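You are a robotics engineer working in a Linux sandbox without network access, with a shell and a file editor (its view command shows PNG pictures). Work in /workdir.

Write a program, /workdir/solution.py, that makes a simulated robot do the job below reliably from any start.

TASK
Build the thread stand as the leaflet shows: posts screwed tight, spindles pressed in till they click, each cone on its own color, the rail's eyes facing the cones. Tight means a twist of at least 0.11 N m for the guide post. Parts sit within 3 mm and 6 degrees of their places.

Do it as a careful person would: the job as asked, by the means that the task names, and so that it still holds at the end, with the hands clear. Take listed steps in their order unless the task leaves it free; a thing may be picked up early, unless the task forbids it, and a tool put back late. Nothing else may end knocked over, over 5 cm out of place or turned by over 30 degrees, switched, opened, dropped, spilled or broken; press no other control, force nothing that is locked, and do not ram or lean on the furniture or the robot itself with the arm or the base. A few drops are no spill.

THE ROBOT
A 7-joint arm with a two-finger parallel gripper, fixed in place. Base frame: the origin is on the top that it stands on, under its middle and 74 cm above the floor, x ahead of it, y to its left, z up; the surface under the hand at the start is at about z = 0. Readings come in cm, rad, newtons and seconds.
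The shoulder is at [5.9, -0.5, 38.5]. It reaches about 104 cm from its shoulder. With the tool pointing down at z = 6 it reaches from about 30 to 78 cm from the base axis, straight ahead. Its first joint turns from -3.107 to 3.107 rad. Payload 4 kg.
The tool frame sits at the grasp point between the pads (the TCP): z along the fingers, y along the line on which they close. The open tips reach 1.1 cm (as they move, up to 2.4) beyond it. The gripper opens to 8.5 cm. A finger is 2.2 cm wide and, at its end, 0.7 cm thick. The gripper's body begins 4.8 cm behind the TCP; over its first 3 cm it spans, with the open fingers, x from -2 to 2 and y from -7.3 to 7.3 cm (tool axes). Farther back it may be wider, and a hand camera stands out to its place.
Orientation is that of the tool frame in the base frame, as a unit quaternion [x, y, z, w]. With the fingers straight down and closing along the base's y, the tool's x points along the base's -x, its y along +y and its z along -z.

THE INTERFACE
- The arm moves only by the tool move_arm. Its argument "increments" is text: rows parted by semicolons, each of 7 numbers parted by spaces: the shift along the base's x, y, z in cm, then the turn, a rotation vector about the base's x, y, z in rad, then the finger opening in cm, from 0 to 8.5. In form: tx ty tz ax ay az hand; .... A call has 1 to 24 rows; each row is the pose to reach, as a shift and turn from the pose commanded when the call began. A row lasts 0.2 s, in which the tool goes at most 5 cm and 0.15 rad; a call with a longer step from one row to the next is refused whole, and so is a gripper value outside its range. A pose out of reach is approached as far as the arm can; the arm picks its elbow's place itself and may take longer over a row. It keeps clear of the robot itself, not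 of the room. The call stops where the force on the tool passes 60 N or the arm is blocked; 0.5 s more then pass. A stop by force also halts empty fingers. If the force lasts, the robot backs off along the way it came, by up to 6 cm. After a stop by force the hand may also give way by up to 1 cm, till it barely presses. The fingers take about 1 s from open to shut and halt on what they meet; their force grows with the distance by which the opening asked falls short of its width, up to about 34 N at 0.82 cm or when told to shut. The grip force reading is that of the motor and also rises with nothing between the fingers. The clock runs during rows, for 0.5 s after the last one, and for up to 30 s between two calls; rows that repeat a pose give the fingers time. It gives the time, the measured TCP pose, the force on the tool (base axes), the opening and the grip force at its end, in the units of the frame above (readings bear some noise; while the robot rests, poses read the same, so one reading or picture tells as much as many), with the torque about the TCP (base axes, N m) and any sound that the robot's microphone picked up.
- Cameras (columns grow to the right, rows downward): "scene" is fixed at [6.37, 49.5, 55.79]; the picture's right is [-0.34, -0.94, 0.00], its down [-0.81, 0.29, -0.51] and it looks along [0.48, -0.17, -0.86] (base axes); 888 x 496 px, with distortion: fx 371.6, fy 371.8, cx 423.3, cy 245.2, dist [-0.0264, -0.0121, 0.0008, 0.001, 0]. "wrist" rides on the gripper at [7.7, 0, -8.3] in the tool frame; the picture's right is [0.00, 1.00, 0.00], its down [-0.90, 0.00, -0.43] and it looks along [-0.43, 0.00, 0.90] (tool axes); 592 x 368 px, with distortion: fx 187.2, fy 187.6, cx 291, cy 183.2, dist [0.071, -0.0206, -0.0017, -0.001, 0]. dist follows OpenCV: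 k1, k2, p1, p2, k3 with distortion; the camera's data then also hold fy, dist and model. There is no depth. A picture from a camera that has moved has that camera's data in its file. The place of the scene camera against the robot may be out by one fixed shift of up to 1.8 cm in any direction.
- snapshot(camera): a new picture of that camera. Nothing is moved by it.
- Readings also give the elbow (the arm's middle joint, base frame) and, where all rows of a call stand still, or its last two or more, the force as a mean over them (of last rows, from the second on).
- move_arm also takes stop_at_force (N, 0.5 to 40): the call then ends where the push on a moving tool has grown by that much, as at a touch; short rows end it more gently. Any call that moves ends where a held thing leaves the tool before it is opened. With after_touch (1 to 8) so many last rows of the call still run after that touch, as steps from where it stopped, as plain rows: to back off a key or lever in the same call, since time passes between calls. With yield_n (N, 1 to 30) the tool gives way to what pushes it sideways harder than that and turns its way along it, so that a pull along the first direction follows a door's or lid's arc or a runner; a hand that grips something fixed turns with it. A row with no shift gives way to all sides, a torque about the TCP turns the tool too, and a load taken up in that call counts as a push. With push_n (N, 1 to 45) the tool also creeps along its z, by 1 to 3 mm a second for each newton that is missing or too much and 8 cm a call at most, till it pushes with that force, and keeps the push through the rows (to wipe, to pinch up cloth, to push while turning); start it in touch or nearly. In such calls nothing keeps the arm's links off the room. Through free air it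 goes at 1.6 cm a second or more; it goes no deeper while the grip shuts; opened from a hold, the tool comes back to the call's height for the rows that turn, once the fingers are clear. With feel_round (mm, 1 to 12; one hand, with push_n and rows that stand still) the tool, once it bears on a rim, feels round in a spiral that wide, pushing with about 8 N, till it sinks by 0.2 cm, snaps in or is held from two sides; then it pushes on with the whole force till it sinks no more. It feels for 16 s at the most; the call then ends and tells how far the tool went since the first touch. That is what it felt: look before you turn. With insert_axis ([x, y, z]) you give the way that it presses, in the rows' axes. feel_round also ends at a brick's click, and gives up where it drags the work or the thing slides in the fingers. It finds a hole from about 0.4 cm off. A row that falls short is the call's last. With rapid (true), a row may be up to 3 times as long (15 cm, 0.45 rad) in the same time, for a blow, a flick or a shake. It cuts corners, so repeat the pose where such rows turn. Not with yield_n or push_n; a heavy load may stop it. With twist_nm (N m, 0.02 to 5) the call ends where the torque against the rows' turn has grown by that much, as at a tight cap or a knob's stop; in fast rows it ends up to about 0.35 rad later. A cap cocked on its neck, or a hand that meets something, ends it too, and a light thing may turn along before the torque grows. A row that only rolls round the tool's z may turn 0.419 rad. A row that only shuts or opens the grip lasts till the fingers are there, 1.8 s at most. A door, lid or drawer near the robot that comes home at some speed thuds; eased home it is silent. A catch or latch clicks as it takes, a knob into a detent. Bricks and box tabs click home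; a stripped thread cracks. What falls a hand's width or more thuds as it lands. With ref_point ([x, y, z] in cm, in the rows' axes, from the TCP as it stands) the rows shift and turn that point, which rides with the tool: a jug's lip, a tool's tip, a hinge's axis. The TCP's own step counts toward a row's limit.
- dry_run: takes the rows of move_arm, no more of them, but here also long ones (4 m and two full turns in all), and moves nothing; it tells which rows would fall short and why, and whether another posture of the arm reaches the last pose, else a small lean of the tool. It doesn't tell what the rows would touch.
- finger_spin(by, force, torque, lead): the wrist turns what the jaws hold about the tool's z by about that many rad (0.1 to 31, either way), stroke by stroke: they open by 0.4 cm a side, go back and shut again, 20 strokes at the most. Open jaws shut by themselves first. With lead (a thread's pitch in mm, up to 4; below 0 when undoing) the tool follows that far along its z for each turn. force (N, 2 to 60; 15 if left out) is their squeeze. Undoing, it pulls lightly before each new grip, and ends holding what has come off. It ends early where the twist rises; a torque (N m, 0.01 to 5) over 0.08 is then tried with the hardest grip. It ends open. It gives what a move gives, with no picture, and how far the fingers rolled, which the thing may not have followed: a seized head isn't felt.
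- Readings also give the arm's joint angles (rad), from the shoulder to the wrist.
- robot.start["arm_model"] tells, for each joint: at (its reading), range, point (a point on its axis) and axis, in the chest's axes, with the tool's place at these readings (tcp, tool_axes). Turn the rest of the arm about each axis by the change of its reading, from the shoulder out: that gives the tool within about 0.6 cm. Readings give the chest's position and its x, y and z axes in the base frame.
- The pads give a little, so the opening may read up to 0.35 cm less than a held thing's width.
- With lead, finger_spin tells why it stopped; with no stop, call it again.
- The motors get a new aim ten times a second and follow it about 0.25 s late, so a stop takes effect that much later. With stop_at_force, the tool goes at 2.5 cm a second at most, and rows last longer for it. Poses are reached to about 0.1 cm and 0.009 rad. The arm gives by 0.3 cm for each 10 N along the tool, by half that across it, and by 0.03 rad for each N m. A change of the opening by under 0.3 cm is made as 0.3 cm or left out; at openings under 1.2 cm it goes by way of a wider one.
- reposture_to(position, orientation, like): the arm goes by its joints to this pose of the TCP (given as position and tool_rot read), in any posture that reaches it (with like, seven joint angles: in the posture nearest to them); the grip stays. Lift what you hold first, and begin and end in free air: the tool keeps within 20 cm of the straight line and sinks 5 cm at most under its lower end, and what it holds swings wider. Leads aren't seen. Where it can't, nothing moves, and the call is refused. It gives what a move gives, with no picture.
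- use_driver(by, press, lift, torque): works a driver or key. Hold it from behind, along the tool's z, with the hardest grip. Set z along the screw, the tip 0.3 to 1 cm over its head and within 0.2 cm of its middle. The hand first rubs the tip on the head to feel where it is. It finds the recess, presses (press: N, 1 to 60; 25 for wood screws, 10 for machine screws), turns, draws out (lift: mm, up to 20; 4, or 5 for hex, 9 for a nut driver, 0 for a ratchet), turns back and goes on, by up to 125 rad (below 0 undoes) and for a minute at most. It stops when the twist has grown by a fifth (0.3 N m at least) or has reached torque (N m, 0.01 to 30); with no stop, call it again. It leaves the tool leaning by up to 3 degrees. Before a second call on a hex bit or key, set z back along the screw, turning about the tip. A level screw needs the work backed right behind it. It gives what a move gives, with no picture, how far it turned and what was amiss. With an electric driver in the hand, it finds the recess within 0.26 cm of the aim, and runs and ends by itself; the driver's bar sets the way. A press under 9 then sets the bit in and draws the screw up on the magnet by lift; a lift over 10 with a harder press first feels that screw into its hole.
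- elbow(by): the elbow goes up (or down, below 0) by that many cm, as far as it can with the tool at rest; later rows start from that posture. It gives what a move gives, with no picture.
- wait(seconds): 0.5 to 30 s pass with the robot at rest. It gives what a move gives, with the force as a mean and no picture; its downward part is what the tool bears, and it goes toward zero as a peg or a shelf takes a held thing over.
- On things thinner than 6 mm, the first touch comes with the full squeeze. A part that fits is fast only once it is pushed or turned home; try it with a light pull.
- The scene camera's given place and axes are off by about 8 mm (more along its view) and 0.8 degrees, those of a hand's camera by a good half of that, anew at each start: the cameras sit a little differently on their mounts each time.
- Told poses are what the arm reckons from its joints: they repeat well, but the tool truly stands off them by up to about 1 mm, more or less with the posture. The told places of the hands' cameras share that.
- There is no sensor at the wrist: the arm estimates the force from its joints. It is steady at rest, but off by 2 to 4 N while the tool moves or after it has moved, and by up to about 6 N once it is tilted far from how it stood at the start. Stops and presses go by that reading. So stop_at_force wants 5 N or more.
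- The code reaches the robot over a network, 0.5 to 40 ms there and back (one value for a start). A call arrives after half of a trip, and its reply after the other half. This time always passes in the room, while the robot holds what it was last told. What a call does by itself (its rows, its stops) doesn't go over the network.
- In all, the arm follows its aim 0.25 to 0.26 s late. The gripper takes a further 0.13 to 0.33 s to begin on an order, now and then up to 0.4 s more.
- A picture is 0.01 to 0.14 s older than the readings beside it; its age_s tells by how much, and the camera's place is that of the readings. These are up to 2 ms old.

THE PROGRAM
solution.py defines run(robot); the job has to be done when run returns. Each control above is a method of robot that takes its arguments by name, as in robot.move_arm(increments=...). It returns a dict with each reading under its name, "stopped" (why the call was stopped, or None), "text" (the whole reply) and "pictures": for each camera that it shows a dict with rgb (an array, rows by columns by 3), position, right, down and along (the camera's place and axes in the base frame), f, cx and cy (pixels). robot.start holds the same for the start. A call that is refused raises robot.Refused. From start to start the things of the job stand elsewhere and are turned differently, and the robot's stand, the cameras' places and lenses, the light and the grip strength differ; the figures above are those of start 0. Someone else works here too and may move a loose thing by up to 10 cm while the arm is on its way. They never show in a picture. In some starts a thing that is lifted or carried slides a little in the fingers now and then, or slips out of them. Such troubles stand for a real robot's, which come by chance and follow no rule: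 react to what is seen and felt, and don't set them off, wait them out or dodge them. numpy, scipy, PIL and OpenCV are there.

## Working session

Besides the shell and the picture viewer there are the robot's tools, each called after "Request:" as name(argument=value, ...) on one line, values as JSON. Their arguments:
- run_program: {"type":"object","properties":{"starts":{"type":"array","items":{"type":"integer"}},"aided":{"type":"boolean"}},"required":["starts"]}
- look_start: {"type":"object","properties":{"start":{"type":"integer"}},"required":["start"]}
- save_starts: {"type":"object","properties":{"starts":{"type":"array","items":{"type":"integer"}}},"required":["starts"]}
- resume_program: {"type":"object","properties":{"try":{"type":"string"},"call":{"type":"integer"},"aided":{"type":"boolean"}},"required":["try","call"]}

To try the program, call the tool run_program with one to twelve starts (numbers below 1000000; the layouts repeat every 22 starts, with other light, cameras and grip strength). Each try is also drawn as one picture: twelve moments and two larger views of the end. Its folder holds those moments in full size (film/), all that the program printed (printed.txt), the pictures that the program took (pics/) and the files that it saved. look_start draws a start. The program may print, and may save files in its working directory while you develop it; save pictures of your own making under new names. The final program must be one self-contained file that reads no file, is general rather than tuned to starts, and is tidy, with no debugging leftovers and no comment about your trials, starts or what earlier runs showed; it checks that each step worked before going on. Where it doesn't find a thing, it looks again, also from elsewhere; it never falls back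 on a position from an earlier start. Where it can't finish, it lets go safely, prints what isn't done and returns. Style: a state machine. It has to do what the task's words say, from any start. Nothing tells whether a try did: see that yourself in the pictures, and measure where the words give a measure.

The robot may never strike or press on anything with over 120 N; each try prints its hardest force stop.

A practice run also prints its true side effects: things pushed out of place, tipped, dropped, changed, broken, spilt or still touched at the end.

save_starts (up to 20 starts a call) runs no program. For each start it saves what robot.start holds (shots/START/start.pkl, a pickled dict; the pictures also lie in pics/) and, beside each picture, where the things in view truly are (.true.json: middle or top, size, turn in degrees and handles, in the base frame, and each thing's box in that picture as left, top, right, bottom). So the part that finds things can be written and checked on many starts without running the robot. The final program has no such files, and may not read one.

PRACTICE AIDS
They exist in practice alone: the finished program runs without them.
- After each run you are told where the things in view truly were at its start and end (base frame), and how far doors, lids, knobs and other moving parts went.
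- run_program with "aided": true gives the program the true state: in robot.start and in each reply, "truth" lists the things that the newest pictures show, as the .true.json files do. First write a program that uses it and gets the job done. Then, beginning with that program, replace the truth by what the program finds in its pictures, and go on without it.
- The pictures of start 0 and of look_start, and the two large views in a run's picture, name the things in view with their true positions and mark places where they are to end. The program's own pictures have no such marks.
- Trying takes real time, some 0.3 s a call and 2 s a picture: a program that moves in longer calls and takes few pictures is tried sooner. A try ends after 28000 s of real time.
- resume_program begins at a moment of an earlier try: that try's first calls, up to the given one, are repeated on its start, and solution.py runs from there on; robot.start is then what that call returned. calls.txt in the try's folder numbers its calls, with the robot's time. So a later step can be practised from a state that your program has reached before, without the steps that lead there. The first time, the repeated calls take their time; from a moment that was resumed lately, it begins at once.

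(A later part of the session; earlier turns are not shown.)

```bash
cd /workdir && cat src/70_job*
```

```text
# ---------------------------------------------------------------- the job

MOST_STEPS, MOST_TRIES, MOST_TOUCHES = 500, 14, 7  # in all; fresh starts for a seat; goes at a seat with one grip
HOVER = 1.8  # of a carried part over its first touch
TIGHT, POST_TORQUE = 0.11, 0.25  # N m
HARDEST_PRESS = 48


def dither(count):
    """Level shifts that wind outward from none, for a part that misses its seat."""
    return 0.05 * np.sqrt(count) * heading(2.4 * count)


class Job:
    """A state machine: each state is a method that returns the next one, or None at the end."""

    def __init__(self, robot):
        self.robot, self.scene = robot, Scene()
        self.arm = Arm(robot, self.scene)
        self.planner = Planner(self.arm)
        self.seats = seats_of(self.scene)
        self.seat = self.part = self.plan = self.inspected = None
        self.views = []
        self.doubted = np.zeros(3)  # the last place at which a part was hard to make out from over it
        self.touches = self.surveys = self.final_checks = 0

    def run(self):
        state, steps = self.find_base, 0
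        while state:
            steps += 1
            try:
                state = state() if steps < MOST_STEPS else self.finish()
            except Exception as trouble:  # whatever it is, the hand must not be left holding or touching a part
                print(f"{state.__name__}: {trouble}")
                state = self.recover if steps < MOST_STEPS + 3 else None
        missing = [seat.name for seat in self.seats if seat.part is None]
        print("Not done: " + "; ".join(missing) if missing else "The thread stand is built.")

    # -- getting to know the table

    def find_base(self):
        scene, arm = self.scene, self.arm
        self.surveys += 1
        if self.surveys > 4:
            return self.finish
        fixed = View(self.robot.snapshot(camera="scene")["pictures"]["scene"], np.zeros(6))
        aim = fixed.pose.p - fixed.pose.axis * fixed.pose.p[2] / fixed.pose.axis[2]
        scene.base, alike = search_base([fixed], aim, 40)
        here, there = bearing(arm.tool.p - arm.shoulder), bearing(aim - arm.shoulder)
        targets = [at_height(arm.shoulder, 0) + 58 * heading(a) for a in (there, here, 2 * there - here)]
        for target in ([scene.base.p] if alike > 0.75 else []) + targets:
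            self.views = arm.look_at(target, 40, 0, 15 * DEG)
            scene.base, alike = search_base(self.views, target, 35) if self.views else (None, 0)
            if alike > 0.75:
                return self.survey
        raise Setback("the base is not to be seen")

    def survey(self):
        """Sees the whole mat from high up, and learns how the wrist camera sits."""
        scene, arm = self.scene, self.arm
        middle = scene.base([*BOARD_MIDDLE, 0])
        sideways = heading(bearing(middle - arm.shoulder) + np.pi / 2)
        for offset, roll, pitch in ((-24, 0, 15), (-8, 90, 0), (8, -90, 0), (24, 0, 15), (34, 0, 25)):
            self.views += arm.look_at(middle + offset * sideways, 37, roll * DEG, pitch * DEG)
        scene.learn_colour(self.views)
        for view in self.views:
            scene.classify(view)
        scene.mount, scene.base, miss = calibrate(self.views, scene.base)
        scene.mat, alike = search_mat(self.views, middle)
        if miss > 0.5 or alike < 0.4:
            raise Setback("the pictures of the base and the mat do not agree")
        scene.bank = search_bank(self.views, scene.mat)
        self.find_parts()
        scene.holders = []
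        scene.add_holder(scene.posts)
        scene.add_holder(scene.spindles)
        scene.surveyed = True
        return self.calibrate_closely

    def calibrate_closely(self):
        scene = self.scene
        close = [view for roll, pitch in ((-90, 0), (0, 12), (90, 0), (90, -24))
                 for view in self.arm.look_at(scene.base.p, 20, roll * DEG, pitch * DEG)]
        mount, base, miss = calibrate(self.views + close, scene.base)
        if miss > 0.35:
            scene.surveyed = False
            raise Setback("the base has moved while it was measured")
        scene.mount, scene.base = mount, base
        for part in scene.others():
            scene.measure(part, self.views)
        return self.choose if all(part.pose for part in scene.parts) else self.search_table

    def find_parts(self):
        """Checks every loose part against the last views, then looks for those not seen; tells whether all are."""
        scene = self.scene
        for part in scene.others():
            if not part.done and any(scene.is_missing(part, view) for view in self.views):
                scene.refuted.append(part.middle)
                part.pose = None
        for part in scene.parts:
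            if part.pose is None:
                scene.search(part, self.views)
        return all(part.pose for part in scene.parts)

    def search_table(self):
        """Looks the mat over from new places until every part is found again."""
        scene, arm = self.scene, self.arm
        for stations in (((0, 0, 0), (26, 0, 0), (-26, 0, 0)),
                         ((-38, 0, 45), (-10, -8, -90), (14, -8, 90), (42, 0, -45)),
                         ((24, 10, 90), (0, 12, -90), (-24, 10, 90))):
            self.views = [view for x, y, roll in stations
                          for view in arm.look_at(scene.mat([x, y, 0]), 37, roll * DEG, 12 * DEG * (roll == 0))]
            scene.track_base(self.views)
            if self.views and self.find_parts():
                break
        return self.choose

    def look_round(self, target, distance, count):
        """Adds views of a point from other sides till there are so many, and measures the base in them."""
        for _ in range(count - len(self.views)):
            self.views += self.arm.look_at(target, distance, unlike=self.views)
        if not self.views:
            raise Setback("there is no place to look from")
        self.scene.track_base(self.views)

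    # -- picking a part up

    def choose(self):
        """Takes the next open seat, and the part that is in the way on the base or else easiest to bring."""
        base = self.scene.base
        self.seat = seat = next((seat for seat in self.seats if seat.part is None), None)
        if seat is None:
            return self.check_all
        seat.tries += 1
        parts = [part for part in seat.parts if part.pose and not part.done]
        if not parts:
            seat.tries += 3
            return self.search_table if seat.tries <= MOST_TRIES else self.finish
        self.part = part = min(parts, key=lambda part: (
            not seat.holds(part, base), part.setbacks // 2, self.scene.ground(part.middle) < BASE_TOP, not part.upright,
            np.linalg.norm(part.middle - base([*seat.place, 0]))))
        if part.home and seat.holds(part, base):
            return self.accept
        if seat.tries > MOST_TRIES:
            return self.finish
        self.arm.right_elbow()
        return self.make_plan if part.upright or part is self.inspected else self.inspect

    def locate(self):
        """Measures the part in the last views, or else searches them round its place; tells whether it is found."""
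        scene, part, middle = self.scene, self.part, self.part.middle
        quality = scene.measure(part, self.views, rough=True)
        if quality < FOUND:
            scene.refuted.append(middle)
        return quality > CERTAIN or scene.search(part, self.views, middle, 30)

    def inspect(self):
        """Measures the part closely from two sides, and once more from across if it lies."""
        part, self.views = self.part, []
        self.look_round(part.middle, 24, 2)
        found = self.locate()
        if found and not part.upright:
            self.views += self.arm.look_at(part.middle, 20, unlike=self.views, about=part.pose.axis)
            found = self.locate()
        if not found:
            return self.search_table
        self.inspected = part
        return self.choose if self.find_parts() or self.seat.tries > 3 else self.search_table

    def make_plan(self):
        part, seat, planner = self.part, self.seat, self.planner
        self.inspected = None
        self.plan = planner.to_seat(part, seat)
        if self.plan is None and not seat.holds(part, self.scene.base):
            self.plan = planner.to_free_spot(part, seat)
        if self.plan is None:
            raise Setback(f"there is no way to grip the {part.name}")
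        return self.approach

    def approach(self):
        """Goes over the part, and measures it once more from there."""
        scene, arm, part, plan = self.scene, self.arm, self.part, self.plan
        hold = part.pose.inverse() @ plan.pick
        gates = [plan.pick.shifted(-back * plan.pick.axis) for back in np.arange(5, 12)]
        tips = np.array([part.distance(gate([0, 0, 2.4])) for gate in gates])
        gate = gates[np.argmax(np.minimum(tips, 2.5))]
        arm.travel(arm.drawn_in(gate), plan.opening)
        view, before, middle = arm.look(), part.pose, part.middle
        scene.track_base([view])
        if scene.measure(part, [view]) < FOUND or np.linalg.norm(part.middle - middle) > 0.7:
            rechecked = np.linalg.norm(self.doubted - middle) < 0.5
            part.pose, self.doubted = before, middle
            if not rechecked or scene.is_missing(part, view):
                print(f"the {part.name} is not seen where it was")
                return self.inspect
        if self.seat.tries < 4 and any(scene.is_missing(other, view) for other in scene.others(part) if not other.done):
            print("another part is not where it was")
            return self.search_table
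        if part.upright:
            part.pose = Pose(part.pose.p, swing(before.axis, part.pose.axis) @ before.R)
            plan.pick = plan.pick.shifted(part.pose(hold.p) - plan.pick.p)
            grip = plan.pick.inverse() @ part.pose
            plan.grip = Pose(grip.p * [1, 0, 1], swing(grip.axis, grip.axis * [1, 0, 1]) @ grip.R)
        else:
            plan.pick = part.pose @ hold
        return self.grip

    def grip(self):
        arm, part, plan = self.arm, self.part, self.plan
        back = (plan.pick.p - arm.tool.p) @ plan.pick.axis
        arm.go_straight(plan.pick.shifted(-min(back, 5) * plan.pick.axis))
        if arm.go_straight(plan.pick, step=0.5, stop_at_force=12):
            raise Setback(f"the hand met something on its way to the {part.name}")
        arm.set_fingers(0)
        if not -0.45 < arm.width - plan.width < 0.45 + plan.askew:
            raise Setback(f"the fingers closed on {arm.width:.1f} cm, not on the {part.name}")
        arm.held, arm.held_width = part, arm.width
        arm.grip = plan.grip if arm.width - plan.width < 0.45 else arm.tool.inverse() @ part.pose
        part.pose, part.home, self.touches = arm.tool @ arm.grip, False, 0
        return self.lift if plan.goal else self.sink

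    def lift(self):
        """Lifts the part clear and sees whether it has come along; one that has stayed behind is gripped afresh."""
        arm, part, grip, rest = self.arm, self.part, self.arm.grip, self.part.middle[2]
        arm.back_out(UP)
        lifted = part.middle[2]
        self.measure_in_hand()
        if part.middle[2] > lifted - 1.1:
            arm.grip, part.pose = grip, arm.tool @ grip
            return self.carry
        print(f"the {part.name} has slid in the fingers")
        if part.middle[2] > rest + 0.7:
            return self.carry
        arm.lower(lifted - rest, 7)
        self.withdraw()
        return self.inspect

    # -- bringing it to its seat

    def carry(self):
        """Brings the part over its goal."""
        arm, seat = self.arm, self.seat
        if arm.gaps([arm.tool])[0] < 1.2:
            arm.back_out(UP)
        if self.plan.seated:
            self.plan = self.planner.onward(self.part, seat)
        rise = HOVER + (seat.entry - seat.home if self.plan.seated else 0)
        arm.travel((self.plan.goal @ arm.grip.inverse()).shifted(rise * UP))
        return self.align if self.plan.seated else self.put_down

    def measure_in_hand(self):
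        """Measures how the part lies in the fingers, and gives the picture."""
        arm = self.arm
        view = arm.look()
        if self.scene.measure_held(arm.held, arm.tool, view) < 0.25:
            print(f"the {arm.held.name} is hard to make out in the fingers")
            arm.held.pose = arm.tool @ arm.grip
        arm.grip = arm.tool.inverse() @ arm.held.pose
        return view

    def put_down(self):
        """Sets the part on the mat, to grip it afresh."""
        arm, part, goal = self.arm, self.part, self.plan.goal
        self.measure_in_hand()
        arm.bring(arm.grip.p, part.pose.p, swing(part.pose.axis, goal.axis))
        arm.lower(max(part.pose.p[2] - goal.p[2], 0), 7)
        self.withdraw()
        return self.inspect

    def withdraw(self):
        self.arm.let_go()
        self.arm.back_out(-self.arm.tool.axis)

    def height(self):
        """Of the held part's lower end over the base's top."""
        return self.part.pose.p[2] - self.scene.base.p[2]

    def align(self):
        """Measures part and base in one picture, and brings the part upright to just over its seat."""
        scene, arm, part, seat = self.scene, self.arm, self.part, self.seat
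        self.touches += 1
        if self.touches > MOST_TOUCHES:
            raise Setback(f"the {part.name} does not go into its seat")
        scene.track_base([self.measure_in_hand()])
        if seat.shape is RAIL:
            foot, axis = UP * RAIL.length / 2, part.pose.R[:, 1] * np.sign(part.pose.R[2, 1])
            goal = scene.base([*seat.place, seat.entry + RAIL.half[1] + HOVER])
        else:
            foot, axis = np.zeros(3), part.pose.axis
            goal = scene.base([*seat.place, seat.entry + 0.5]) + dither(self.touches - 1)
        lean = angle_between(axis, UP)
        if lean > 5 * DEG or np.linalg.norm((part.pose(foot) - goal)[:2]) > 1.5:
            print(f"the {part.name} has slid in the fingers, or the base has moved")
            return self.carry
        if lean > 1 * DEG:
            arm.bring(arm.grip(foot), part.pose(foot), swing(axis, UP))
        if seat.shape is RAIL:
            return self.mount_rail
        arm.bring(arm.grip(foot), goal)
        return self.sink

    def sink(self):
        """Pushes a round part gently down into its seat, feeling for the way if it bears on a rim."""
        arm, part, seat = self.arm, self.part, self.seat
        arm.lower(max(self.height() - seat.home, 0), 9)
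        if self.height() > seat.sunk and seat.shape in (POST, SPINDLE, CUSHION):
            arm.follow([arm.aim] * 2, push_n=12, feel_round=3, insert_axis=[0, 0, -1])
        if self.height() > seat.sunk:
            self.measure_in_hand()
        if self.height() > seat.sunk:
            arm.go_straight(Pose(arm.tool.p + (seat.entry + HOVER - self.height()) * UP, arm.aim.R), step=0.6)
            return self.align
        if not arm.stopped:
            arm.go_straight(arm.tool)
        if seat.shape not in (POST, SPINDLE):
            part.home = True
        if part.home or tilt_of(arm.tool) > 6 * DEG or np.linalg.norm(arm.grip.inverse().p[:2]) > 0.4:
            return self.release
        return self.screw if seat.shape is POST else self.press

    def screw(self):
        arm, part = self.arm, self.part
        arm.held = None
        for _ in range(4):
            arm.note(self.robot.finger_spin(by=31, lead=1.0, torque=POST_TORQUE))
            arm.opening = arm.width
            if arm.stopped:
                break
        slipping = re.search(r"at about ([0-9.]+) N m", arm.stopped)
        part.home = "torque asked" in arm.stopped or bool(slipping and float(slipping.group(1)) > 1.4 * TIGHT)
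        if not part.home:
            raise Setback(f"the post has not come tight: {arm.stopped}")
        return self.release

    def press(self):
        """Presses harder and harder till the click, giving way to the side; with no click, tries a light pull."""
        arm, part = self.arm, self.part
        start, slack = arm.aim, arm.force
        for _ in range(14):
            push = arm.force - slack
            if part.home or push[2] > HARDEST_PRESS or arm.shift(0.015 * push * [1, 1, 0] - 0.35 * UP, step=0.2):
                break
        bottom = Pose(arm.tool.p, start.R)
        if not part.home:
            arm.go_straight(bottom.shifted(0.6 * UP), step=0.4)
            part.home = arm.tool.p[2] - bottom.p[2] < 0.35
        arm.go_straight(bottom, step=0.6)
        return self.release

    def find_pins(self):
        """The tops of the two pins in the order of the rail's holes, from a look past the rail at the nearer post."""
        scene, arm, rail = self.scene, self.arm, self.part
        sides = [arm.aim.shifted(side * scene.base.R[:, 1]) for side in (-3.2, 3.2)]
        arm.go_straight(sides[np.argmax(np.minimum(arm.gaps(sides), 1.5) + [arm.reaches(side) for side in sides])])
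        view = arm.look()
        scene.track_base([view])
        pins = scene.base(np.c_[STUDS, [POST.length] * 2])
        pins = pins if (pins[1] - pins[0]) @ rail.pose.axis > 0 else pins[::-1]
        post = min(scene.posts, key=lambda post: np.linalg.norm(post.middle - view.pose.p))
        if scene.measure(post, [view]) > FOUND:
            offset = min(post.pose(UP * POST.length) - pins, key=np.linalg.norm)
            pins = pins + offset * [1, 1, 0] * (np.linalg.norm(offset) < 0.5)
        return pins

    def mount_rail(self):
        """Lowers the rail onto the pins; an end that bears on its pin is lifted a little and tried beside."""
        arm, rail, seat = self.arm, self.part, self.seat
        pins, middle = self.find_pins(), UP * RAIL.length / 2
        for count in range(13):
            holes = rail.pose(RAIL.hole_centres)
            heights = holes[:, 2] - RAIL.half[1] - self.scene.base.p[2]
            if heights.max() < seat.sunk:
                rail.home = True
                return self.release
            free = heights > seat.entry - 0.5
            lift = seat.entry + 0.35 - heights[free].min() if free.any() else 0.2
            aims = np.where(free[:, None], pins + dither(count), holes)
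            for _ in range(3):
                turn = wrap(bearing(aims[1] - aims[0]) - bearing(rail.pose.axis))
                arm.bring(arm.grip(middle), at_height(aims.mean(0), holes[:, 2].mean() + lift), rot(turn * UP))
                if abs(wrap(bearing(aims[1] - aims[0]) - bearing(rail.pose.axis))) < 0.004:
                    break
            arm.lower(heights.mean() + lift - seat.home, 6 if free.any() else 12)
            self.measure_in_hand()
        arm.shift((seat.entry + HOVER - heights.min()) * UP, step=0.4)
        self.touches += 1
        return self.align

    # -- making sure

    def release(self):
        part, seat = self.part, self.seat
        if part.shape is not RAIL:
            part.pose = Pose(self.scene.base([*seat.place, 0 if part.shape is POST and part.home else seat.home]))
        self.withdraw()
        self.views = [self.arm.look()]
        return self.verify

    def seen_seated(self):
        """Whether the last views show the part in its seat; None if they do not tell."""
        scene, part, felt = self.scene, self.part, self.part.pose
        for rough, least in ((False, FOUND), (True, CERTAIN)):
            if scene.measure(part, self.views, rough) > least:
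                return self.seat.holds(part, scene.base)
            part.pose = felt
        return False if any(scene.is_missing(part, view) for view in self.views) else None

    def verify(self):
        """Sees whether the part has stayed where it was left, from up to three sides."""
        part, felt = self.part, self.part.pose
        for count in (1, 2, 3):
            part.pose = felt
            self.look_round(part.middle, 24, count)
            seated = self.seen_seated()
            if seated:
                return self.choose
        if seated is None:
            print(f"the {part.name} is hard to make out in its seat")
            return self.choose
        print(f"the {part.name} is not in its seat")
        part.home = False
        return self.inspect

    def accept(self):
        self.seat.part, self.part.done = self.part, True
        return self.choose

    def check_all(self):
        """Looks the whole stand over, and opens again any seat that does not show its part."""
        self.final_checks, self.views = self.final_checks + 1, []
        if self.final_checks > 4:
            return self.finish
        self.look_round(self.scene.base([*BOARD_MIDDLE, 6]), 30, 2)
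        for self.seat in self.seats:
            self.part, left = self.seat.part, self.seat.part.pose
            if self.part.shape is not SPINDLE and self.seen_seated() is False:
                self.seat.part, self.part.done, self.part.pose, self.views = None, False, left, []
                return self.verify
        return self.finish

    # -- when things go wrong

    def let_down(self):
        """Lowers what is held till it rests, lets go and gets the hand clear."""
        arm = self.arm
        if arm.held:
            arm.lower(max(arm.held.pose.p[2] - self.scene.ground(arm.held.pose.p), 0), 8)
        self.withdraw()

    def recover(self):
        """Has another go with what is held, or puts it by; or else gets the hand empty and clear, and takes stock."""
        if self.arm.held and self.plan.seated:
            self.touches += 3
            self.plan.seated = self.touches < MOST_TOUCHES
            self.measure_in_hand()
            if not self.plan.seated:
                self.plan = self.planner.onward(self.part)
            return self.carry
        if self.plan:
            self.planner.failed.append(self.plan.pick)
        self.let_down()
        if not self.scene.surveyed:
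            return self.find_base
        if self.part and self.part.pose and not self.part.done and self.part is not self.inspected:
            self.inspected = self.part
            self.part.setbacks += 1
            return self.inspect
        return self.choose

    def finish(self):
        """Leaves the hand empty and well clear of everything."""
        if self.arm.held or self.arm.gaps([self.arm.tool])[0] < 1.5:
            self.let_down()
        return None


def run(robot):
    Job(robot).run()
```

```bash
cd /workdir && cat src/60_plan* src/50_arm*
```

```text
# ---------------------------------------------------------------- choosing grips and places

MOST_TILT = 52 * DEG  # of the tool from straight down


class Seat:
    """A part's place on the base. Heights are those of the part's lower end over the base's top."""

    def __init__(self, name, parts, place, entry, sunk, home):
        self.name, self.parts, self.place, self.shape = name, parts, place, parts[0].shape
        self.entry, self.sunk, self.home = entry, sunk, home  # at the first touch; surely in; as far as it is pushed
        self.part, self.tries = None, 0

    def holds(self, part, base):
        """Whether a part is in this seat, fastened or not."""
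        pose = base.inverse() @ part.pose
        if self.shape is RAIL:
            holes = np.array(sorted(pose(RAIL.hole_centres), key=lambda hole: hole[0]))
            return pose.R[1, 0] < 0 and np.abs(holes - np.c_[STUDS, [self.home + RAIL.half[1]] * 2]).max() < 0.5
        play = 0.5 if self.shape in (POST, SPINDLE, CUSHION) else 0.25
        centred = np.linalg.norm(pose.p[:2] - self.place) < play
        return centred and pose.p[2] < self.sunk and angle_between(pose.axis, UP) < 5 * DEG


def seats_of(scene):
    """The seats in the leaflet's order."""
    return [*(Seat("a guide post screwed onto its stud", scene.posts, stud, STUD_HEIGHT, 0.75, THREAD)
              for stud in STUDS),
            *(Seat(f"a spindle pressed into the {colour} ring", scene.spindles, place, 0.0, -0.7, -1.2)
              for colour, place in reversed(RINGS.items())),
            *(Seat(f"the {colour} cone on its spindle", [scene.cones[colour]], place, 7.0, 0.6, 0.0)
              for colour, place in RINGS.items()),
            Seat("the pincushion in the brass ring", [scene.cushion], BRASS_RING, BRASS_HEIGHT, 0.3, 0.0),
            Seat("the rail on the posts' pins", [scene.rail], (0.0, STUDS[0][1]), POST.length, 14.85, 14.5)]


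def rail_at(underside, eyes):
    """The level rail with the middle of its underside at a point and its eyes headed that way."""
    x = heading(eyes)
    pose = Pose([0, 0, 0], np.column_stack([x, UP, np.cross(x, UP)]))
    return pose.shifted(underside - pose([0, -RAIL.half[1], RAIL.length / 2]))


def turned_over(rail):
    """The rail's pose as it reads from its other end; it looks the same either way."""
    return rail @ Pose(RAIL.length * UP, DOWN)


class Plan:
    """Where to grip a part and where to take it."""

    def __init__(self, pick, grip, width, askew=0.0, opening=None):
        self.pick, self.grip = pick, grip  # the tool's pose, and the part's in the tool's frame
        self.width, self.askew = width, askew  # of the fingers on the part, and how much more if it stays askew
        self.opening = opening  # on their way to it
        self.goal = None  # the part's pose at the end; none if it stays where it is
        self.seated = False  # whether that is in its seat


class Planner:
    def __init__(self, arm):
        self.arm, self.scene = arm, arm.scene
        self.failed = []  # tool poses of picks that came to nothing

    @staticmethod
    def grips(part, fetch):
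        """Yields (cost, tool pose in the part's frame, width) for each way to hold a part; more just to fetch it."""
        shape = part.shape
        if shape is RAIL:
            flat = abs(part.pose.R[2, 1]) > 0.6
            for offset, turn in grid([3.7, 5.5] + fetch * [-4, 8, -8, 10.4, -10.4], np.arange(0, 360, 90) * DEG):
                if (abs(np.sin(turn)) > 0.5) == flat:
                    for way in (-1, 1):
                        pose = Pose(UP * shape.length / 2, rot(turn * UP) @ DOWN @ rot([0, way * np.pi / 2, 0]))
                        yield abs(offset) / 3, pose @ Pose([-offset, 0, 0]), 2 * RAIL.half[0 if flat else 1]
            return
        balls = shape.balls()
        pitches = (0, 10, 20, 28, 36, 44) if part.upright else (42, 50, 66, 90, 114, 135)
        for pitch in {sign * p * DEG for p in pitches for sign in (-1, 1)}:
            end_on = 30 * DEG < pitch < 56 * DEG  # to the wrist camera
            on_foot = min(1.6 + 2.2 * np.cos(pitch), 3.25)  # the pads are to reach the pincushion's wooden foot
            heights = {POST: [12.8, 10, 7.5] + fetch * [5, 2.5], SPINDLE: [5.95, 5.0] + fetch * [2.3, 7.4],
                       CUSHION: [on_foot, on_foot - 0.75]}.get(shape, [6.3, 4.7] + fetch * [3.0])
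            for rank, height in enumerate(heights):
                width = 2 * (shape.r.max() if shape is CUSHION else shape.radius(height - 1.5 * (shape.r.max() > 2)))
                if (PALM.distance(tool_at(height * UP, 0, pitch).local(balls[:, :3])) - balls[:, 3]).min() > 0.4:
                    for turn in np.arange(0, 360, 15) * DEG:
                        yield 0.5 * rank + 3.8 * abs(pitch) + 3 * end_on, tool_at(height * UP, turn, pitch), width

    def workable(self, tool, rise):
        """Whether the arm can work at a tool pose, and rise from it so far."""
        return tilt_of(tool) < MOST_TILT and self.arm.reaches(tool) and self.arm.reaches(tool.shifted(rise * UP))

    def strain(self, pick):
        """How awkward a pick is for the arm, and how like those that have failed."""
        arm, roll = self.arm, self.arm.roll(pick)
        failures = sum(np.linalg.norm(old.p - pick.p) < 2 and np.linalg.norm(rotvec(old.R @ pick.R.T)) < 0.4
                       for old in self.failed)
        return ((roll / 2.2) ** 4 + 0.1 * abs(roll - arm.roll(arm.tool)) + 3 * abs(pick.R[2, 1])
                + 2 * (not arm.reaches(pick.shifted(-5 * pick.axis))) + 4 * failures)

    def picks(self, part, fetch=False):
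        """Yields the plans to pick a part up that are in reach and clear, the easiest first, with their costs.

        A lying part that is only to be fetched to a better place may be gripped askew: the pads set it square.
        """
        arm, choices = self.arm, []
        slants = [(0, 0)]
        if fetch and not part.upright:
            slants = grid(range(-18, 19, 3), [0]) if part.shape is RAIL else grid([0], [-36, -18, 0, 18, 36])
        for cost, hold, width in self.grips(part, fetch):
            for lean, skew in np.array(slants) * DEG:
                pick = part.pose @ level([0, 0, 0], lean) @ hold
                pick.R = rot(skew * UP) @ pick.R
                needed = width / np.cos(skew) + 2.2 * np.tan(abs(skew))
                if needed < 7.4 and self.workable(pick, 2):
                    total = cost + self.strain(pick) + 19 * abs(lean) + 8 * abs(skew)
                    choices.append((total, len(choices), hold, pick, width, needed))
        for cost, _, hold, pick, width, needed in sorted(choices):
            lift = self.lift_off_ground(part, pick, width)
            if lift is None:
                continue
            pick = pick @ Pose(lift)
            way_in = [pick.shifted(-back * pick.axis) for back in (0, 1.5, 3, 5, 7)]
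            closed = arm.clearance([pick], width, but=[part], floors=10)[0]
            for room in (1.8, 0.9) if closed > 0.3 else ():
                opening = min(needed + room, WIDE_OPEN)
                gap = min(closed, arm.clearance(way_in, opening, but=[part], floors=10).min())
                if gap > 0.3:
                    plan = Plan(pick, (hold @ Pose(lift)).inverse(), width, needed - width, opening)
                    yield cost + 2 * max(1.3 - gap, 0) + 3 * (room < 1), plan
                    break

    def lift_off_ground(self, part, pick, width):
        """The shift, in the tool's frame, that keeps the fingertips off the ground and still on a lying part."""
        if part.upright:
            return np.zeros(3)
        axis = part.pose.axis @ pick.R
        away = -unit((UP - axis[2] * axis) * [1, 0, 1])
        tips = grid([-1.1, 1.1], [-width / 2 - 0.7, width / 2 + 0.7], [fingertip(width)])
        short = (self.scene.ground(pick(tips)) + 0.17 - pick(tips)[:, 2]).max()
        lift = max(short, 0) / max((pick.R @ away)[2], 0.2)
        return lift * away if (-tips @ away).max() - lift > (-0.25 if part.shape is RAIL else 0.25) else None

    def best_place(self, part, plan, goals, entry):
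        """The (cost, goal) at which a part can best be lowered by entry with this grip; None if at none."""
        arm, choices = self.arm, []
        for cost, goal in goals:
            tool = goal @ plan.grip.inverse()
            if self.workable(tool, entry + 2):
                roll = arm.roll(tool)
                total = cost + (roll / 2.2) ** 4 + 0.15 * abs(roll - arm.roll(plan.pick))
                choices.append((total, len(choices), goal, tool))
        best = None
        for cost, _, goal, tool in sorted(choices)[:30]:
            if best and cost >= best[0]:
                break
            ways = [tool.shifted(h * UP) for h in np.arange(0, entry + 3, 1.5)]
            ways += [tool.shifted(-back * tool.axis) for back in (2, 4, 6)]
            gap = arm.clearance(ways, plan.width + 1.2, but=[part], floors=10).min()
            if gap > 0.3 and (best is None or cost + 2 * max(2 - gap, 0) < best[0]):
                best = cost + 2 * max(2 - gap, 0), goal
        return best

    def seat_goals(self, seat):
        point = self.scene.base([*seat.place, seat.home])
        if seat.shape is RAIL:
            goal = rail_at(point, self.scene.base.yaw - np.pi / 2)
            return [(0, goal), (0, turned_over(goal))]
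        return [(0, level(point, yaw)) for yaw in np.arange(0, 360, 15) * DEG]

    def free_goals(self, part, lying):
        """Poses on the roomiest spot of the mat at which a part can be gripped afresh."""
        scene, arm = self.scene, self.arm
        spots = scene.mat(grid(np.arange(-38, 39, 2), np.arange(-12, 13, 2), [0]))
        solids = [scene.board(), *scene.holders, *scene.others(part)]
        room = np.min([solid.distance(spots + 0.5 * UP) for solid in solids], 0)
        far = np.linalg.norm((spots - arm.shoulder)[:, :2], axis=-1)
        merit = np.minimum(room, 11) - (far - 60).clip(0) * 0.4 - 0.03 * np.linalg.norm(spots - part.middle, axis=-1)
        goals = []
        for rank in range(3):
            spot = spots[np.argmax(merit)]
            merit[np.linalg.norm(spots - spot, axis=-1) < 5] = -np.inf
            for yaw in np.arange(0, 360, 15) * DEG:
                goal = scene.laid(part.shape, part.pose, spot, yaw) if lying else level(spot, yaw)
                balls = part.shape.balls()
                if scene.clearance(goal(balls[:, :3]) + 0.3 * UP, balls[:, 3], [part], 10) > 1.5:
                    goals.append((rank, goal))
        return goals

    def pair(self, part, goals, entry=0.0, fetch=False):
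        """The best plan that takes a part to one of the goals; None if there is none."""
        best, least, tried = None, np.inf, 0
        for cost, plan in self.picks(part, fetch):
            if not any(tilt_of(goal @ plan.grip.inverse()) < MOST_TILT for _, goal in goals):
                continue
            place, tried = self.best_place(part, plan, goals, entry), tried + 1
            if place and cost + place[0] < least:
                best, least, plan.goal = plan, cost + place[0], place[1]
            if tried > (12 if best else 80):
                break
        return best

    def in_place(self, part):
        """A plan to grip a part from straight above where it stands; None if there is none."""
        plans = [(cost, plan) for cost, plan in self.picks(part) if tilt_of(plan.pick) < 5 * DEG]
        return min(plans, key=lambda choice: choice[0])[1] if plans else None

    def to_seat(self, part, seat):
        """A plan that brings a part to a seat, or grips it again where it sits there unfastened; or None."""
        if seat.shape in (POST, SPINDLE) and seat.holds(part, self.scene.base):
            plan = self.in_place(part)
        else:
            plan = self.pair(part, self.seat_goals(seat), seat.entry - seat.home)
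        if plan:
            plan.seated = True
        return plan

    def onward(self, part, seat=None):
        """A plan for the part in the fingers: to the seat if it can go there as it is held, or else to a free spot."""
        plan = Plan(self.arm.tool, self.arm.grip, self.arm.width)
        place = seat and self.best_place(part, plan, self.seat_goals(seat), seat.entry - seat.home)
        plan.seated = bool(place)
        for lying in ([True] if part.shape is RAIL else [False, True]):
            place = place or self.best_place(part, plan, self.free_goals(part, lying), 0)
        if not place:
            raise Setback(f"there is no place for the {part.name}")
        plan.goal = place[1]
        return plan

    def to_free_spot(self, part, seat):
        """A plan that stands a part up, or else lays it where it can be picked up for its seat."""
        if part.shape not in (POST, SPINDLE, RAIL):
            plan = self.pair(part, self.free_goals(part, False), fetch=part.upright)
            if plan or part.upright:
                return plan
        goals, now = [], part.pose
        for cost, part.pose in self.free_goals(part, True)[::2]:
            onward = self.seat_goals(seat)[:2]
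            for ease, plan in self.picks(part):
                if any(tilt_of(goal @ plan.grip.inverse()) < MOST_TILT for _, goal in onward):
                    goals.append((cost + ease, part.pose))
                    break
        part.pose = now
        return self.pair(part, goals, fetch=True) if goals else None


# ---------------------------------------------------------------- the arm

DOWN = np.diag([1.0, -1.0, -1.0])  # the tool with its fingers down and its x along the base's x
CAMERA = np.array([7.7, 0.0, -8.3])  # in the tool's frame
UPPER_ARM, FOREARM, WRIST_TO_TCP, WRIST_REACH = 42.1, 31.4, 30.95, 72.3
WIDE_OPEN = 8.5


class Setback(Exception):
    """Something did not go as planned; the job backs off and takes stock."""


class Slip(Setback):
    """The held part has left the fingers."""


def tool_at(point, yaw, pitch=0.0):
    """A tool pose whose x is headed along yaw and whose fingers are pitched that way."""
    return Pose(point, rot(yaw * UP) @ DOWN @ rot([0, pitch, 0]))


def tilt_of(tool):
    return angle_between(tool.axis, -UP)


class Linkage:
    """The arm's joints, to foresee what they do along a way."""

    def __init__(self, start):
        model, chest = start["arm_model"], np.array(start["chest position"])
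        self.rest, self.limits = np.array(model["at"]), np.transpose(model["range"])
        self.points, self.axes = model["point"] + chest, unit(np.array(model["axis"]))
        self.tool = Pose(model["tcp"] + chest, np.transpose(model["tool_axes"]))

    def forward(self, joints):
        """The tool's pose, and how it moves (in m and rad) with each joint."""
        frame, lines = Pose([0, 0, 0]), []
        for point, axis, angle in zip(self.points, self.axes, joints - self.rest):
            lines.append((frame(point), frame.R @ axis))
            turn = rot(angle * axis)
            frame = frame @ Pose(point - turn @ point, turn)
        tool, (points, axes) = frame @ self.tool, map(np.array, zip(*lines))
        return tool, np.vstack([np.cross(axes, tool.p - points).T / 100, axes.T])

    def follows(self, joints, goals):
        """Whether the joints, moving as little as they can, take the tool through poses with the wrist still bent."""
        least_bend = min(0.2, joints[5] - 0.05) if joints[5] > 0 else -np.inf
        most_roll = max(2.95, abs(joints[6]) + 0.05)
        for goal in goals:
            for _ in range(4):
                tool, slopes = self.forward(joints)
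                miss = np.r_[(goal.p - tool.p) / 100, rotvec(goal.R @ tool.R.T)]
                step = slopes.T @ np.linalg.solve(slopes @ slopes.T + 1e-4 * np.eye(6), miss)
                joints = np.clip(joints + step / max(1, np.abs(step).max() / 0.3), *self.limits)
            if np.abs(miss).max() > 0.01 or joints[5] < least_bend or abs(joints[6]) > most_roll:
                return False
        return True


class Arm:
    def __init__(self, robot, scene):
        self.robot, self.scene, self.linkage = robot, scene, Linkage(robot.start)
        self.held = self.grip = None  # the part in the fingers, and its pose in the tool's frame
        self.held_width = 0.0
        self.opening = WIDE_OPEN
        self.note(robot.start)
        self.aim = self.tool  # the pose commanded, round which the measured one scatters
        self.shoulder = at_height(self.linkage.points[0], self.linkage.points[1][2])

    def note(self, reply, aim=None):
        """Takes in the readings after a call that was to end at the aim."""
        self.tool = Pose(reply["position"], Rotation.from_quat(reply["tool_rot"]).as_matrix())
        self.joints, self.width = np.array(reply["joint angles"]), reply["grip_width"]
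        self.force, self.stopped = np.array(reply["contact_force"]), reply.get("stopped") or ""
        self.aim = self.tool if self.stopped or aim is None else aim
        miss = self.aim.inverse() @ self.tool
        if abs(self.force[2]) < 4 and (np.linalg.norm(miss.p) > 0.17 or np.linalg.norm(rotvec(miss.R)) > 0.015):
            self.aim = self.tool
        part = self.held
        if part:
            part.pose = self.tool @ self.grip
            if part.shape is SPINDLE and any(sound in str(reply.get("heard")) for sound in ("snap", "click")):
                part.home = True
            if "left the tool" in self.stopped or self.width < 0.6 * self.held_width:
                self.held, part.pose = None, Pose(at_height(part.pose.p, self.scene.ground(part.pose.p)), part.pose.R)
                raise Slip(f"the {part.name} slipped out of the fingers")
        return reply

    def span(self, tool):
        """From the shoulder to the wrist."""
        return tool.p - WRIST_TO_TCP * tool.axis - self.shoulder

    def wrist(self, tool):
        """The twist, bend and roll of the last three joints at a pose, with the elbow straight up."""
        span = self.span(tool)
        far = np.linalg.norm(span)
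        cosine = (FOREARM ** 2 + far ** 2 - UPPER_ARM ** 2) / (2 * FOREARM * far)
        dip = np.arccos(np.clip(cosine, -1, 1)) - np.arcsin(span[2] / far)
        x, y, z = tool.R.T @ rot(bearing(span) * UP) @ rot([0, dip, 0])
        hinge = np.array([0, -z[2], z[1]])
        return -np.arctan2(z[1], -z[2]), np.arccos(np.clip(z[0], -1, 1)), np.arctan2(hinge @ x, -hinge @ y)

    def roll(self, tool):
        return self.wrist(tool)[2]

    def reaches(self, tool):
        """Whether a pose is in easy reach; a wrist that is nearly straight would spin round."""
        if not 30 < np.linalg.norm(self.span(tool)) < WRIST_REACH:
            return False
        twist, bend, roll = self.wrist(tool)
        return abs(twist) < 1.5 and 0.35 < bend < 1.85 and abs(roll) < 2.8

    def coordinates(self, tool):
        """Position, heading and lean of a pose; a straight line in them keeps the last joint in its range."""
        near = bearing(self.span(tool)) + (self.joints[6] if tool is self.tool else self.roll(tool))
        yaw = near + wrap(bearing((swing(tool.axis, -UP) @ tool.R)[:, 0]) - near)
        return np.r_[tool.p, yaw, (rot(-yaw * UP) @ rotvec(swing(-UP, tool.axis)))[:2]]

    def drawn_in(self, tool):
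        """The pose, brought nearer if it is out of reach."""
        span = self.span(tool)
        excess = np.hypot(*span[:2]) - np.sqrt(max(WRIST_REACH ** 2 - span[2] ** 2, 0))
        return tool.shifted(-max(excess, 0) * unit(span * [1, 1, 0]))

    def line(self, stops, step):
        """Poses along straight lines through coordinates."""
        poses = []
        for a, b in zip(stops, stops[1:]):
            count = np.ceil(max(np.linalg.norm((b - a)[:3]) / step, np.linalg.norm((b - a)[3:]) / 0.1) - 0.01)
            for c in np.linspace(a, b, int(count) + 1)[1:]:
                poses.append(self.drawn_in(Pose(c[:3], rot(c[3] * UP) @ rot([c[4], c[5], 0]) @ DOWN)))
        return poses

    def clearance(self, tools, opening, load=None, but=(), floors=1.0):
        """The gap that the hand keeps at each pose; load is (shape, grip) of a part in it."""
        balls = hand_balls(opening)
        if load:
            own = load[0].balls()
            balls = np.vstack([balls, np.c_[load[1](own[:, :3]), own[:, 3]]])
        return self.scene.clearance(np.array([tool(balls[:, :3]) for tool in tools]), balls[:, 3], but, floors)

    def gaps(self, tools, opening=None):
        """Clearances of the hand as it is now, with what it holds."""
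        if self.held:
            return self.clearance(tools, self.width, (self.held.shape, self.grip), [self.held])
        return self.clearance(tools, opening or self.opening)

    def rows(self, tools):
        """The poses as text; a turn goes on past a half turn without a jump."""
        rows, last = [], np.zeros(3)
        for tool in tools:
            turn = rotvec(tool.R @ self.aim.R.T)
            last = min((turn, turn - 2 * np.pi * unit(turn)), key=lambda way: np.linalg.norm(way - last))
            rows.append(" ".join(f"{value:.4f}" for value in (*(tool.p - self.aim.p), *last, self.opening)))
        return ";".join(rows)

    def follow(self, tools, **options):
        """Moves through poses a row apart; tells whether it was stopped on the way."""
        for i in range(0, len(tools), 24):
            self.note(self.robot.move_arm(increments=self.rows(tools[i:i + 24]), **options), tools[i:i + 24][-1])
            if self.stopped:
                return True
        return False

    def can_follow(self, tools):
        """Asks the robot whether it could go through these poses."""
        picked = [tools[i] for i in np.unique(np.linspace(0, len(tools) - 1, 24).round().astype(int))]
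        try:
            return "fall short" not in self.robot.dry_run(increments=self.rows(picked))["text"]
        except self.robot.Refused:
            return False

    def crossings(self, a, b):
        """Yields the stops of a way across: straight, turning first or last, unleaning; with a load, round bends."""
        unleaning = [np.r_[a[:4], 0, 0], np.r_[b[:4], 0, 0]]
        for turns in ([], [np.r_[a[:3], b[3:]]], [np.r_[b[:3], a[3:]]], unleaning):
            yield [a, *turns, b]
        aside = np.r_[np.cross(UP, unit(b[:3] - a[:3])), 0, 0, 0]
        for side, share in grid([-4, 4, -8, 8], [0.5, 0.25, 0.75]) if self.held else ():
            bend = a + share * (b - a) + side * aside
            if (np.abs(self.scene.mat.local(bend[:3])[:2]) < MAT_HALF - 8).all():
                yield [a, bend, b]

    def routes(self, goal):
        """Yields ways to a pose, up, over and down, that keep clear of everything, the lowest first.

        Under a slender part there is room, if it can be had, for it to sag in the fingers.
        """
        start, end = self.coordinates(self.tool), self.coordinates(goal)
        margin = min(1.5, *(self.gaps([self.tool, goal]) - 0.15))
        for sag in (2.0, 0.0) if self.held and self.held.shape.r.max() < 1 else (0.0,):
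            for height in [None, *np.arange(max(start[2], end[2]), 44, 2.5)]:
                for across in self.crossings(*(np.r_[c[:2], height or c[2], c[3:]] for c in (start, end))):
                    stops = [start, *across, end]
                    tools = self.line(stops, 2.5 if self.held else 3.5) or [goal]
                    sagged = [tool.shifted(-sag * UP) for tool in self.line(across, 1.2)] if sag else []
                    clear = self.gaps(self.line(stops, 1.2) + sagged or tools).min() > margin
                    if clear and self.linkage.follows(self.joints, tools):
                        yield tools

    def route(self, goal):
        """The first of the free ways to a pose that the arm can follow; None if there is none."""
        return next(filter(self.can_follow, islice(self.routes(goal), 5)), None)

    def detour(self, goal):
        """A way to a pose after the elbow is righted, here or else with the fingers down over that pose."""
        self.right_elbow(0)
        tools = self.route(goal)
        for height in () if tools else (12, 20, 28):
            over = self.drawn_in(tool_at(goal.p + height * UP, self.coordinates(goal)[3]))
            way = self.gaps([over])[0] > 1.5 and self.route(over)
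            if way:
                self.travel(over, tools=way)
                self.right_elbow(0)
                return self.route(goal)
        return tools

    def travel(self, goal, opening=None, tools=None):
        """Goes to a pose through free air, by the poses given or a way of its own."""
        opening = 0.0 if self.held else opening or self.opening
        if not tools and abs(opening - self.opening) > 0.3 and self.gaps([self.tool], opening)[0] > 0.3:
            self.set_fingers(opening)
        tools = tools or self.route(goal) or self.detour(goal)
        if tools is None:
            raise Setback("there is no free way for the hand")
        if self.follow(tools + tools[-1:]) or np.linalg.norm(self.tool.p - goal.p) > 0.8:
            raise Setback("the arm was stopped on its way")
        if abs(opening - self.opening) > 0.3:
            self.set_fingers(opening)

    def go_straight(self, goal, step=1.0, **options):
        """Goes straight to a pose nearby; tells whether it was stopped on the way."""
        shift, turn = goal.p - self.aim.p, rotvec(goal.R @ self.aim.R.T)
        count = int(max(np.linalg.norm(shift) / step, np.linalg.norm(turn) / 0.06)) + 1
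        return self.follow([Pose(self.aim.p + t * shift, rot(t * turn) @ self.aim.R)
                            for t in np.linspace(0, 1, count + 1)[1:]], **options)

    def shift(self, by, step=1.0, **options):
        return self.go_straight(self.aim.shifted(by), step, **options)

    def bring(self, own, point, turn=np.eye(3)):
        """Brings a point of the tool's frame to a point nearby, turning the tool as well."""
        goal = Pose(point - turn @ self.tool.R @ own, turn @ self.aim.R)
        self.go_straight(goal)
        if self.aim is self.tool and not self.stopped:
            self.go_straight(goal)

    def lower(self, by, force):
        """Goes down to a touch that is due after so far, slowly at the last; tells whether it touched."""
        depths = np.r_[np.arange(by - 1.0, 0.2, -0.45)[::-1], np.arange(by + 1.0, max(by - 0.9, 0.05), -0.2)[::-1]]
        return self.follow([self.aim.shifted(-depth * UP) for depth in depths], stop_at_force=force)

    def back_out(self, way, most=14.0):
        """Moves the way given until the hand and its load are in free air."""
        lengths = np.arange(0.5, most, 0.5)
        tools = [self.tool.shifted(way * length) for length in lengths]
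        gaps = np.where([np.linalg.norm(self.span(tool)) < WRIST_REACH + 0.5 for tool in tools], self.gaps(tools), -9)
        self.go_straight(Pose(tools[np.argmax(np.minimum(gaps, 1.7))].p, self.aim.R), step=1.2)

    def set_fingers(self, opening):
        self.opening = float(np.clip(opening, 0, WIDE_OPEN))
        self.follow([self.aim] * 2)

    def let_go(self):
        self.held = None
        self.set_fingers(self.width + 1.3)

    def right_elbow(self, allowed=0.55):
        """Brings the elbow back up if it has wandered to one side."""
        if abs(self.joints[2]) > allowed:
            self.note(self.robot.elbow(by=15), self.aim)

    def look(self):
        """A picture from the wrist camera."""
        picture = self.robot.snapshot(camera="wrist")["pictures"]["wrist"]
        view = View(picture, self.scene.mount, self.tool, self.width)
        if self.scene.mat_colour is not None:
            self.scene.classify(view)
        return view

    def viewpoint(self, target, distance, roll, pitch):
        """The tool pose that has the target ahead of the fingers in the picture, from this distance."""
        tool = tool_at([0, 0, 0], bearing(target - self.shoulder) + roll, pitch)
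        return tool.shifted(target - tool(CAMERA + distance * np.array([-0.21, 0, 0.98])))

    def look_at(self, target, distance, roll=None, pitch=12 * DEG, unlike=(), about=np.zeros(3)):
        """Takes a picture of a point from a free place near the angles asked, and unlike some views about an axis.

        Gives a list with the view in it, or an empty one if there is no such place.
        """
        roll = np.clip(self.roll(self.tool), -2, 2) if roll is None else roll
        across, choices = np.eye(3) - np.outer(about, about), []
        for more, turn, lean in grid([0, 4, 9], np.arange(-135, 136, 22.5) * DEG, np.arange(-24, 37, 12) * DEG):
            tool = self.viewpoint(target, distance + more, turn, lean)
            sight = across @ (tool(CAMERA) - target)
            parallaxes = [angle_between(sight, across @ (view.pose.p - target)) for view in unlike]
            if self.reaches(tool) and min(parallaxes, default=1) > 0.4:
                choices.append((more / 10 + abs(turn - roll) / 2 + 2 * abs(lean - pitch), tool))
        tools = [tool for _, tool in sorted(choices, key=lambda choice: choice[0])]
        for tool in islice((tool for tool in tools if self.gaps([tool], WIDE_OPEN)[0] > 2), 12):
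            way = self.route(tool)
            if way:
                self.travel(tool, WIDE_OPEN, way)
                return [self.look()]
        return []
```

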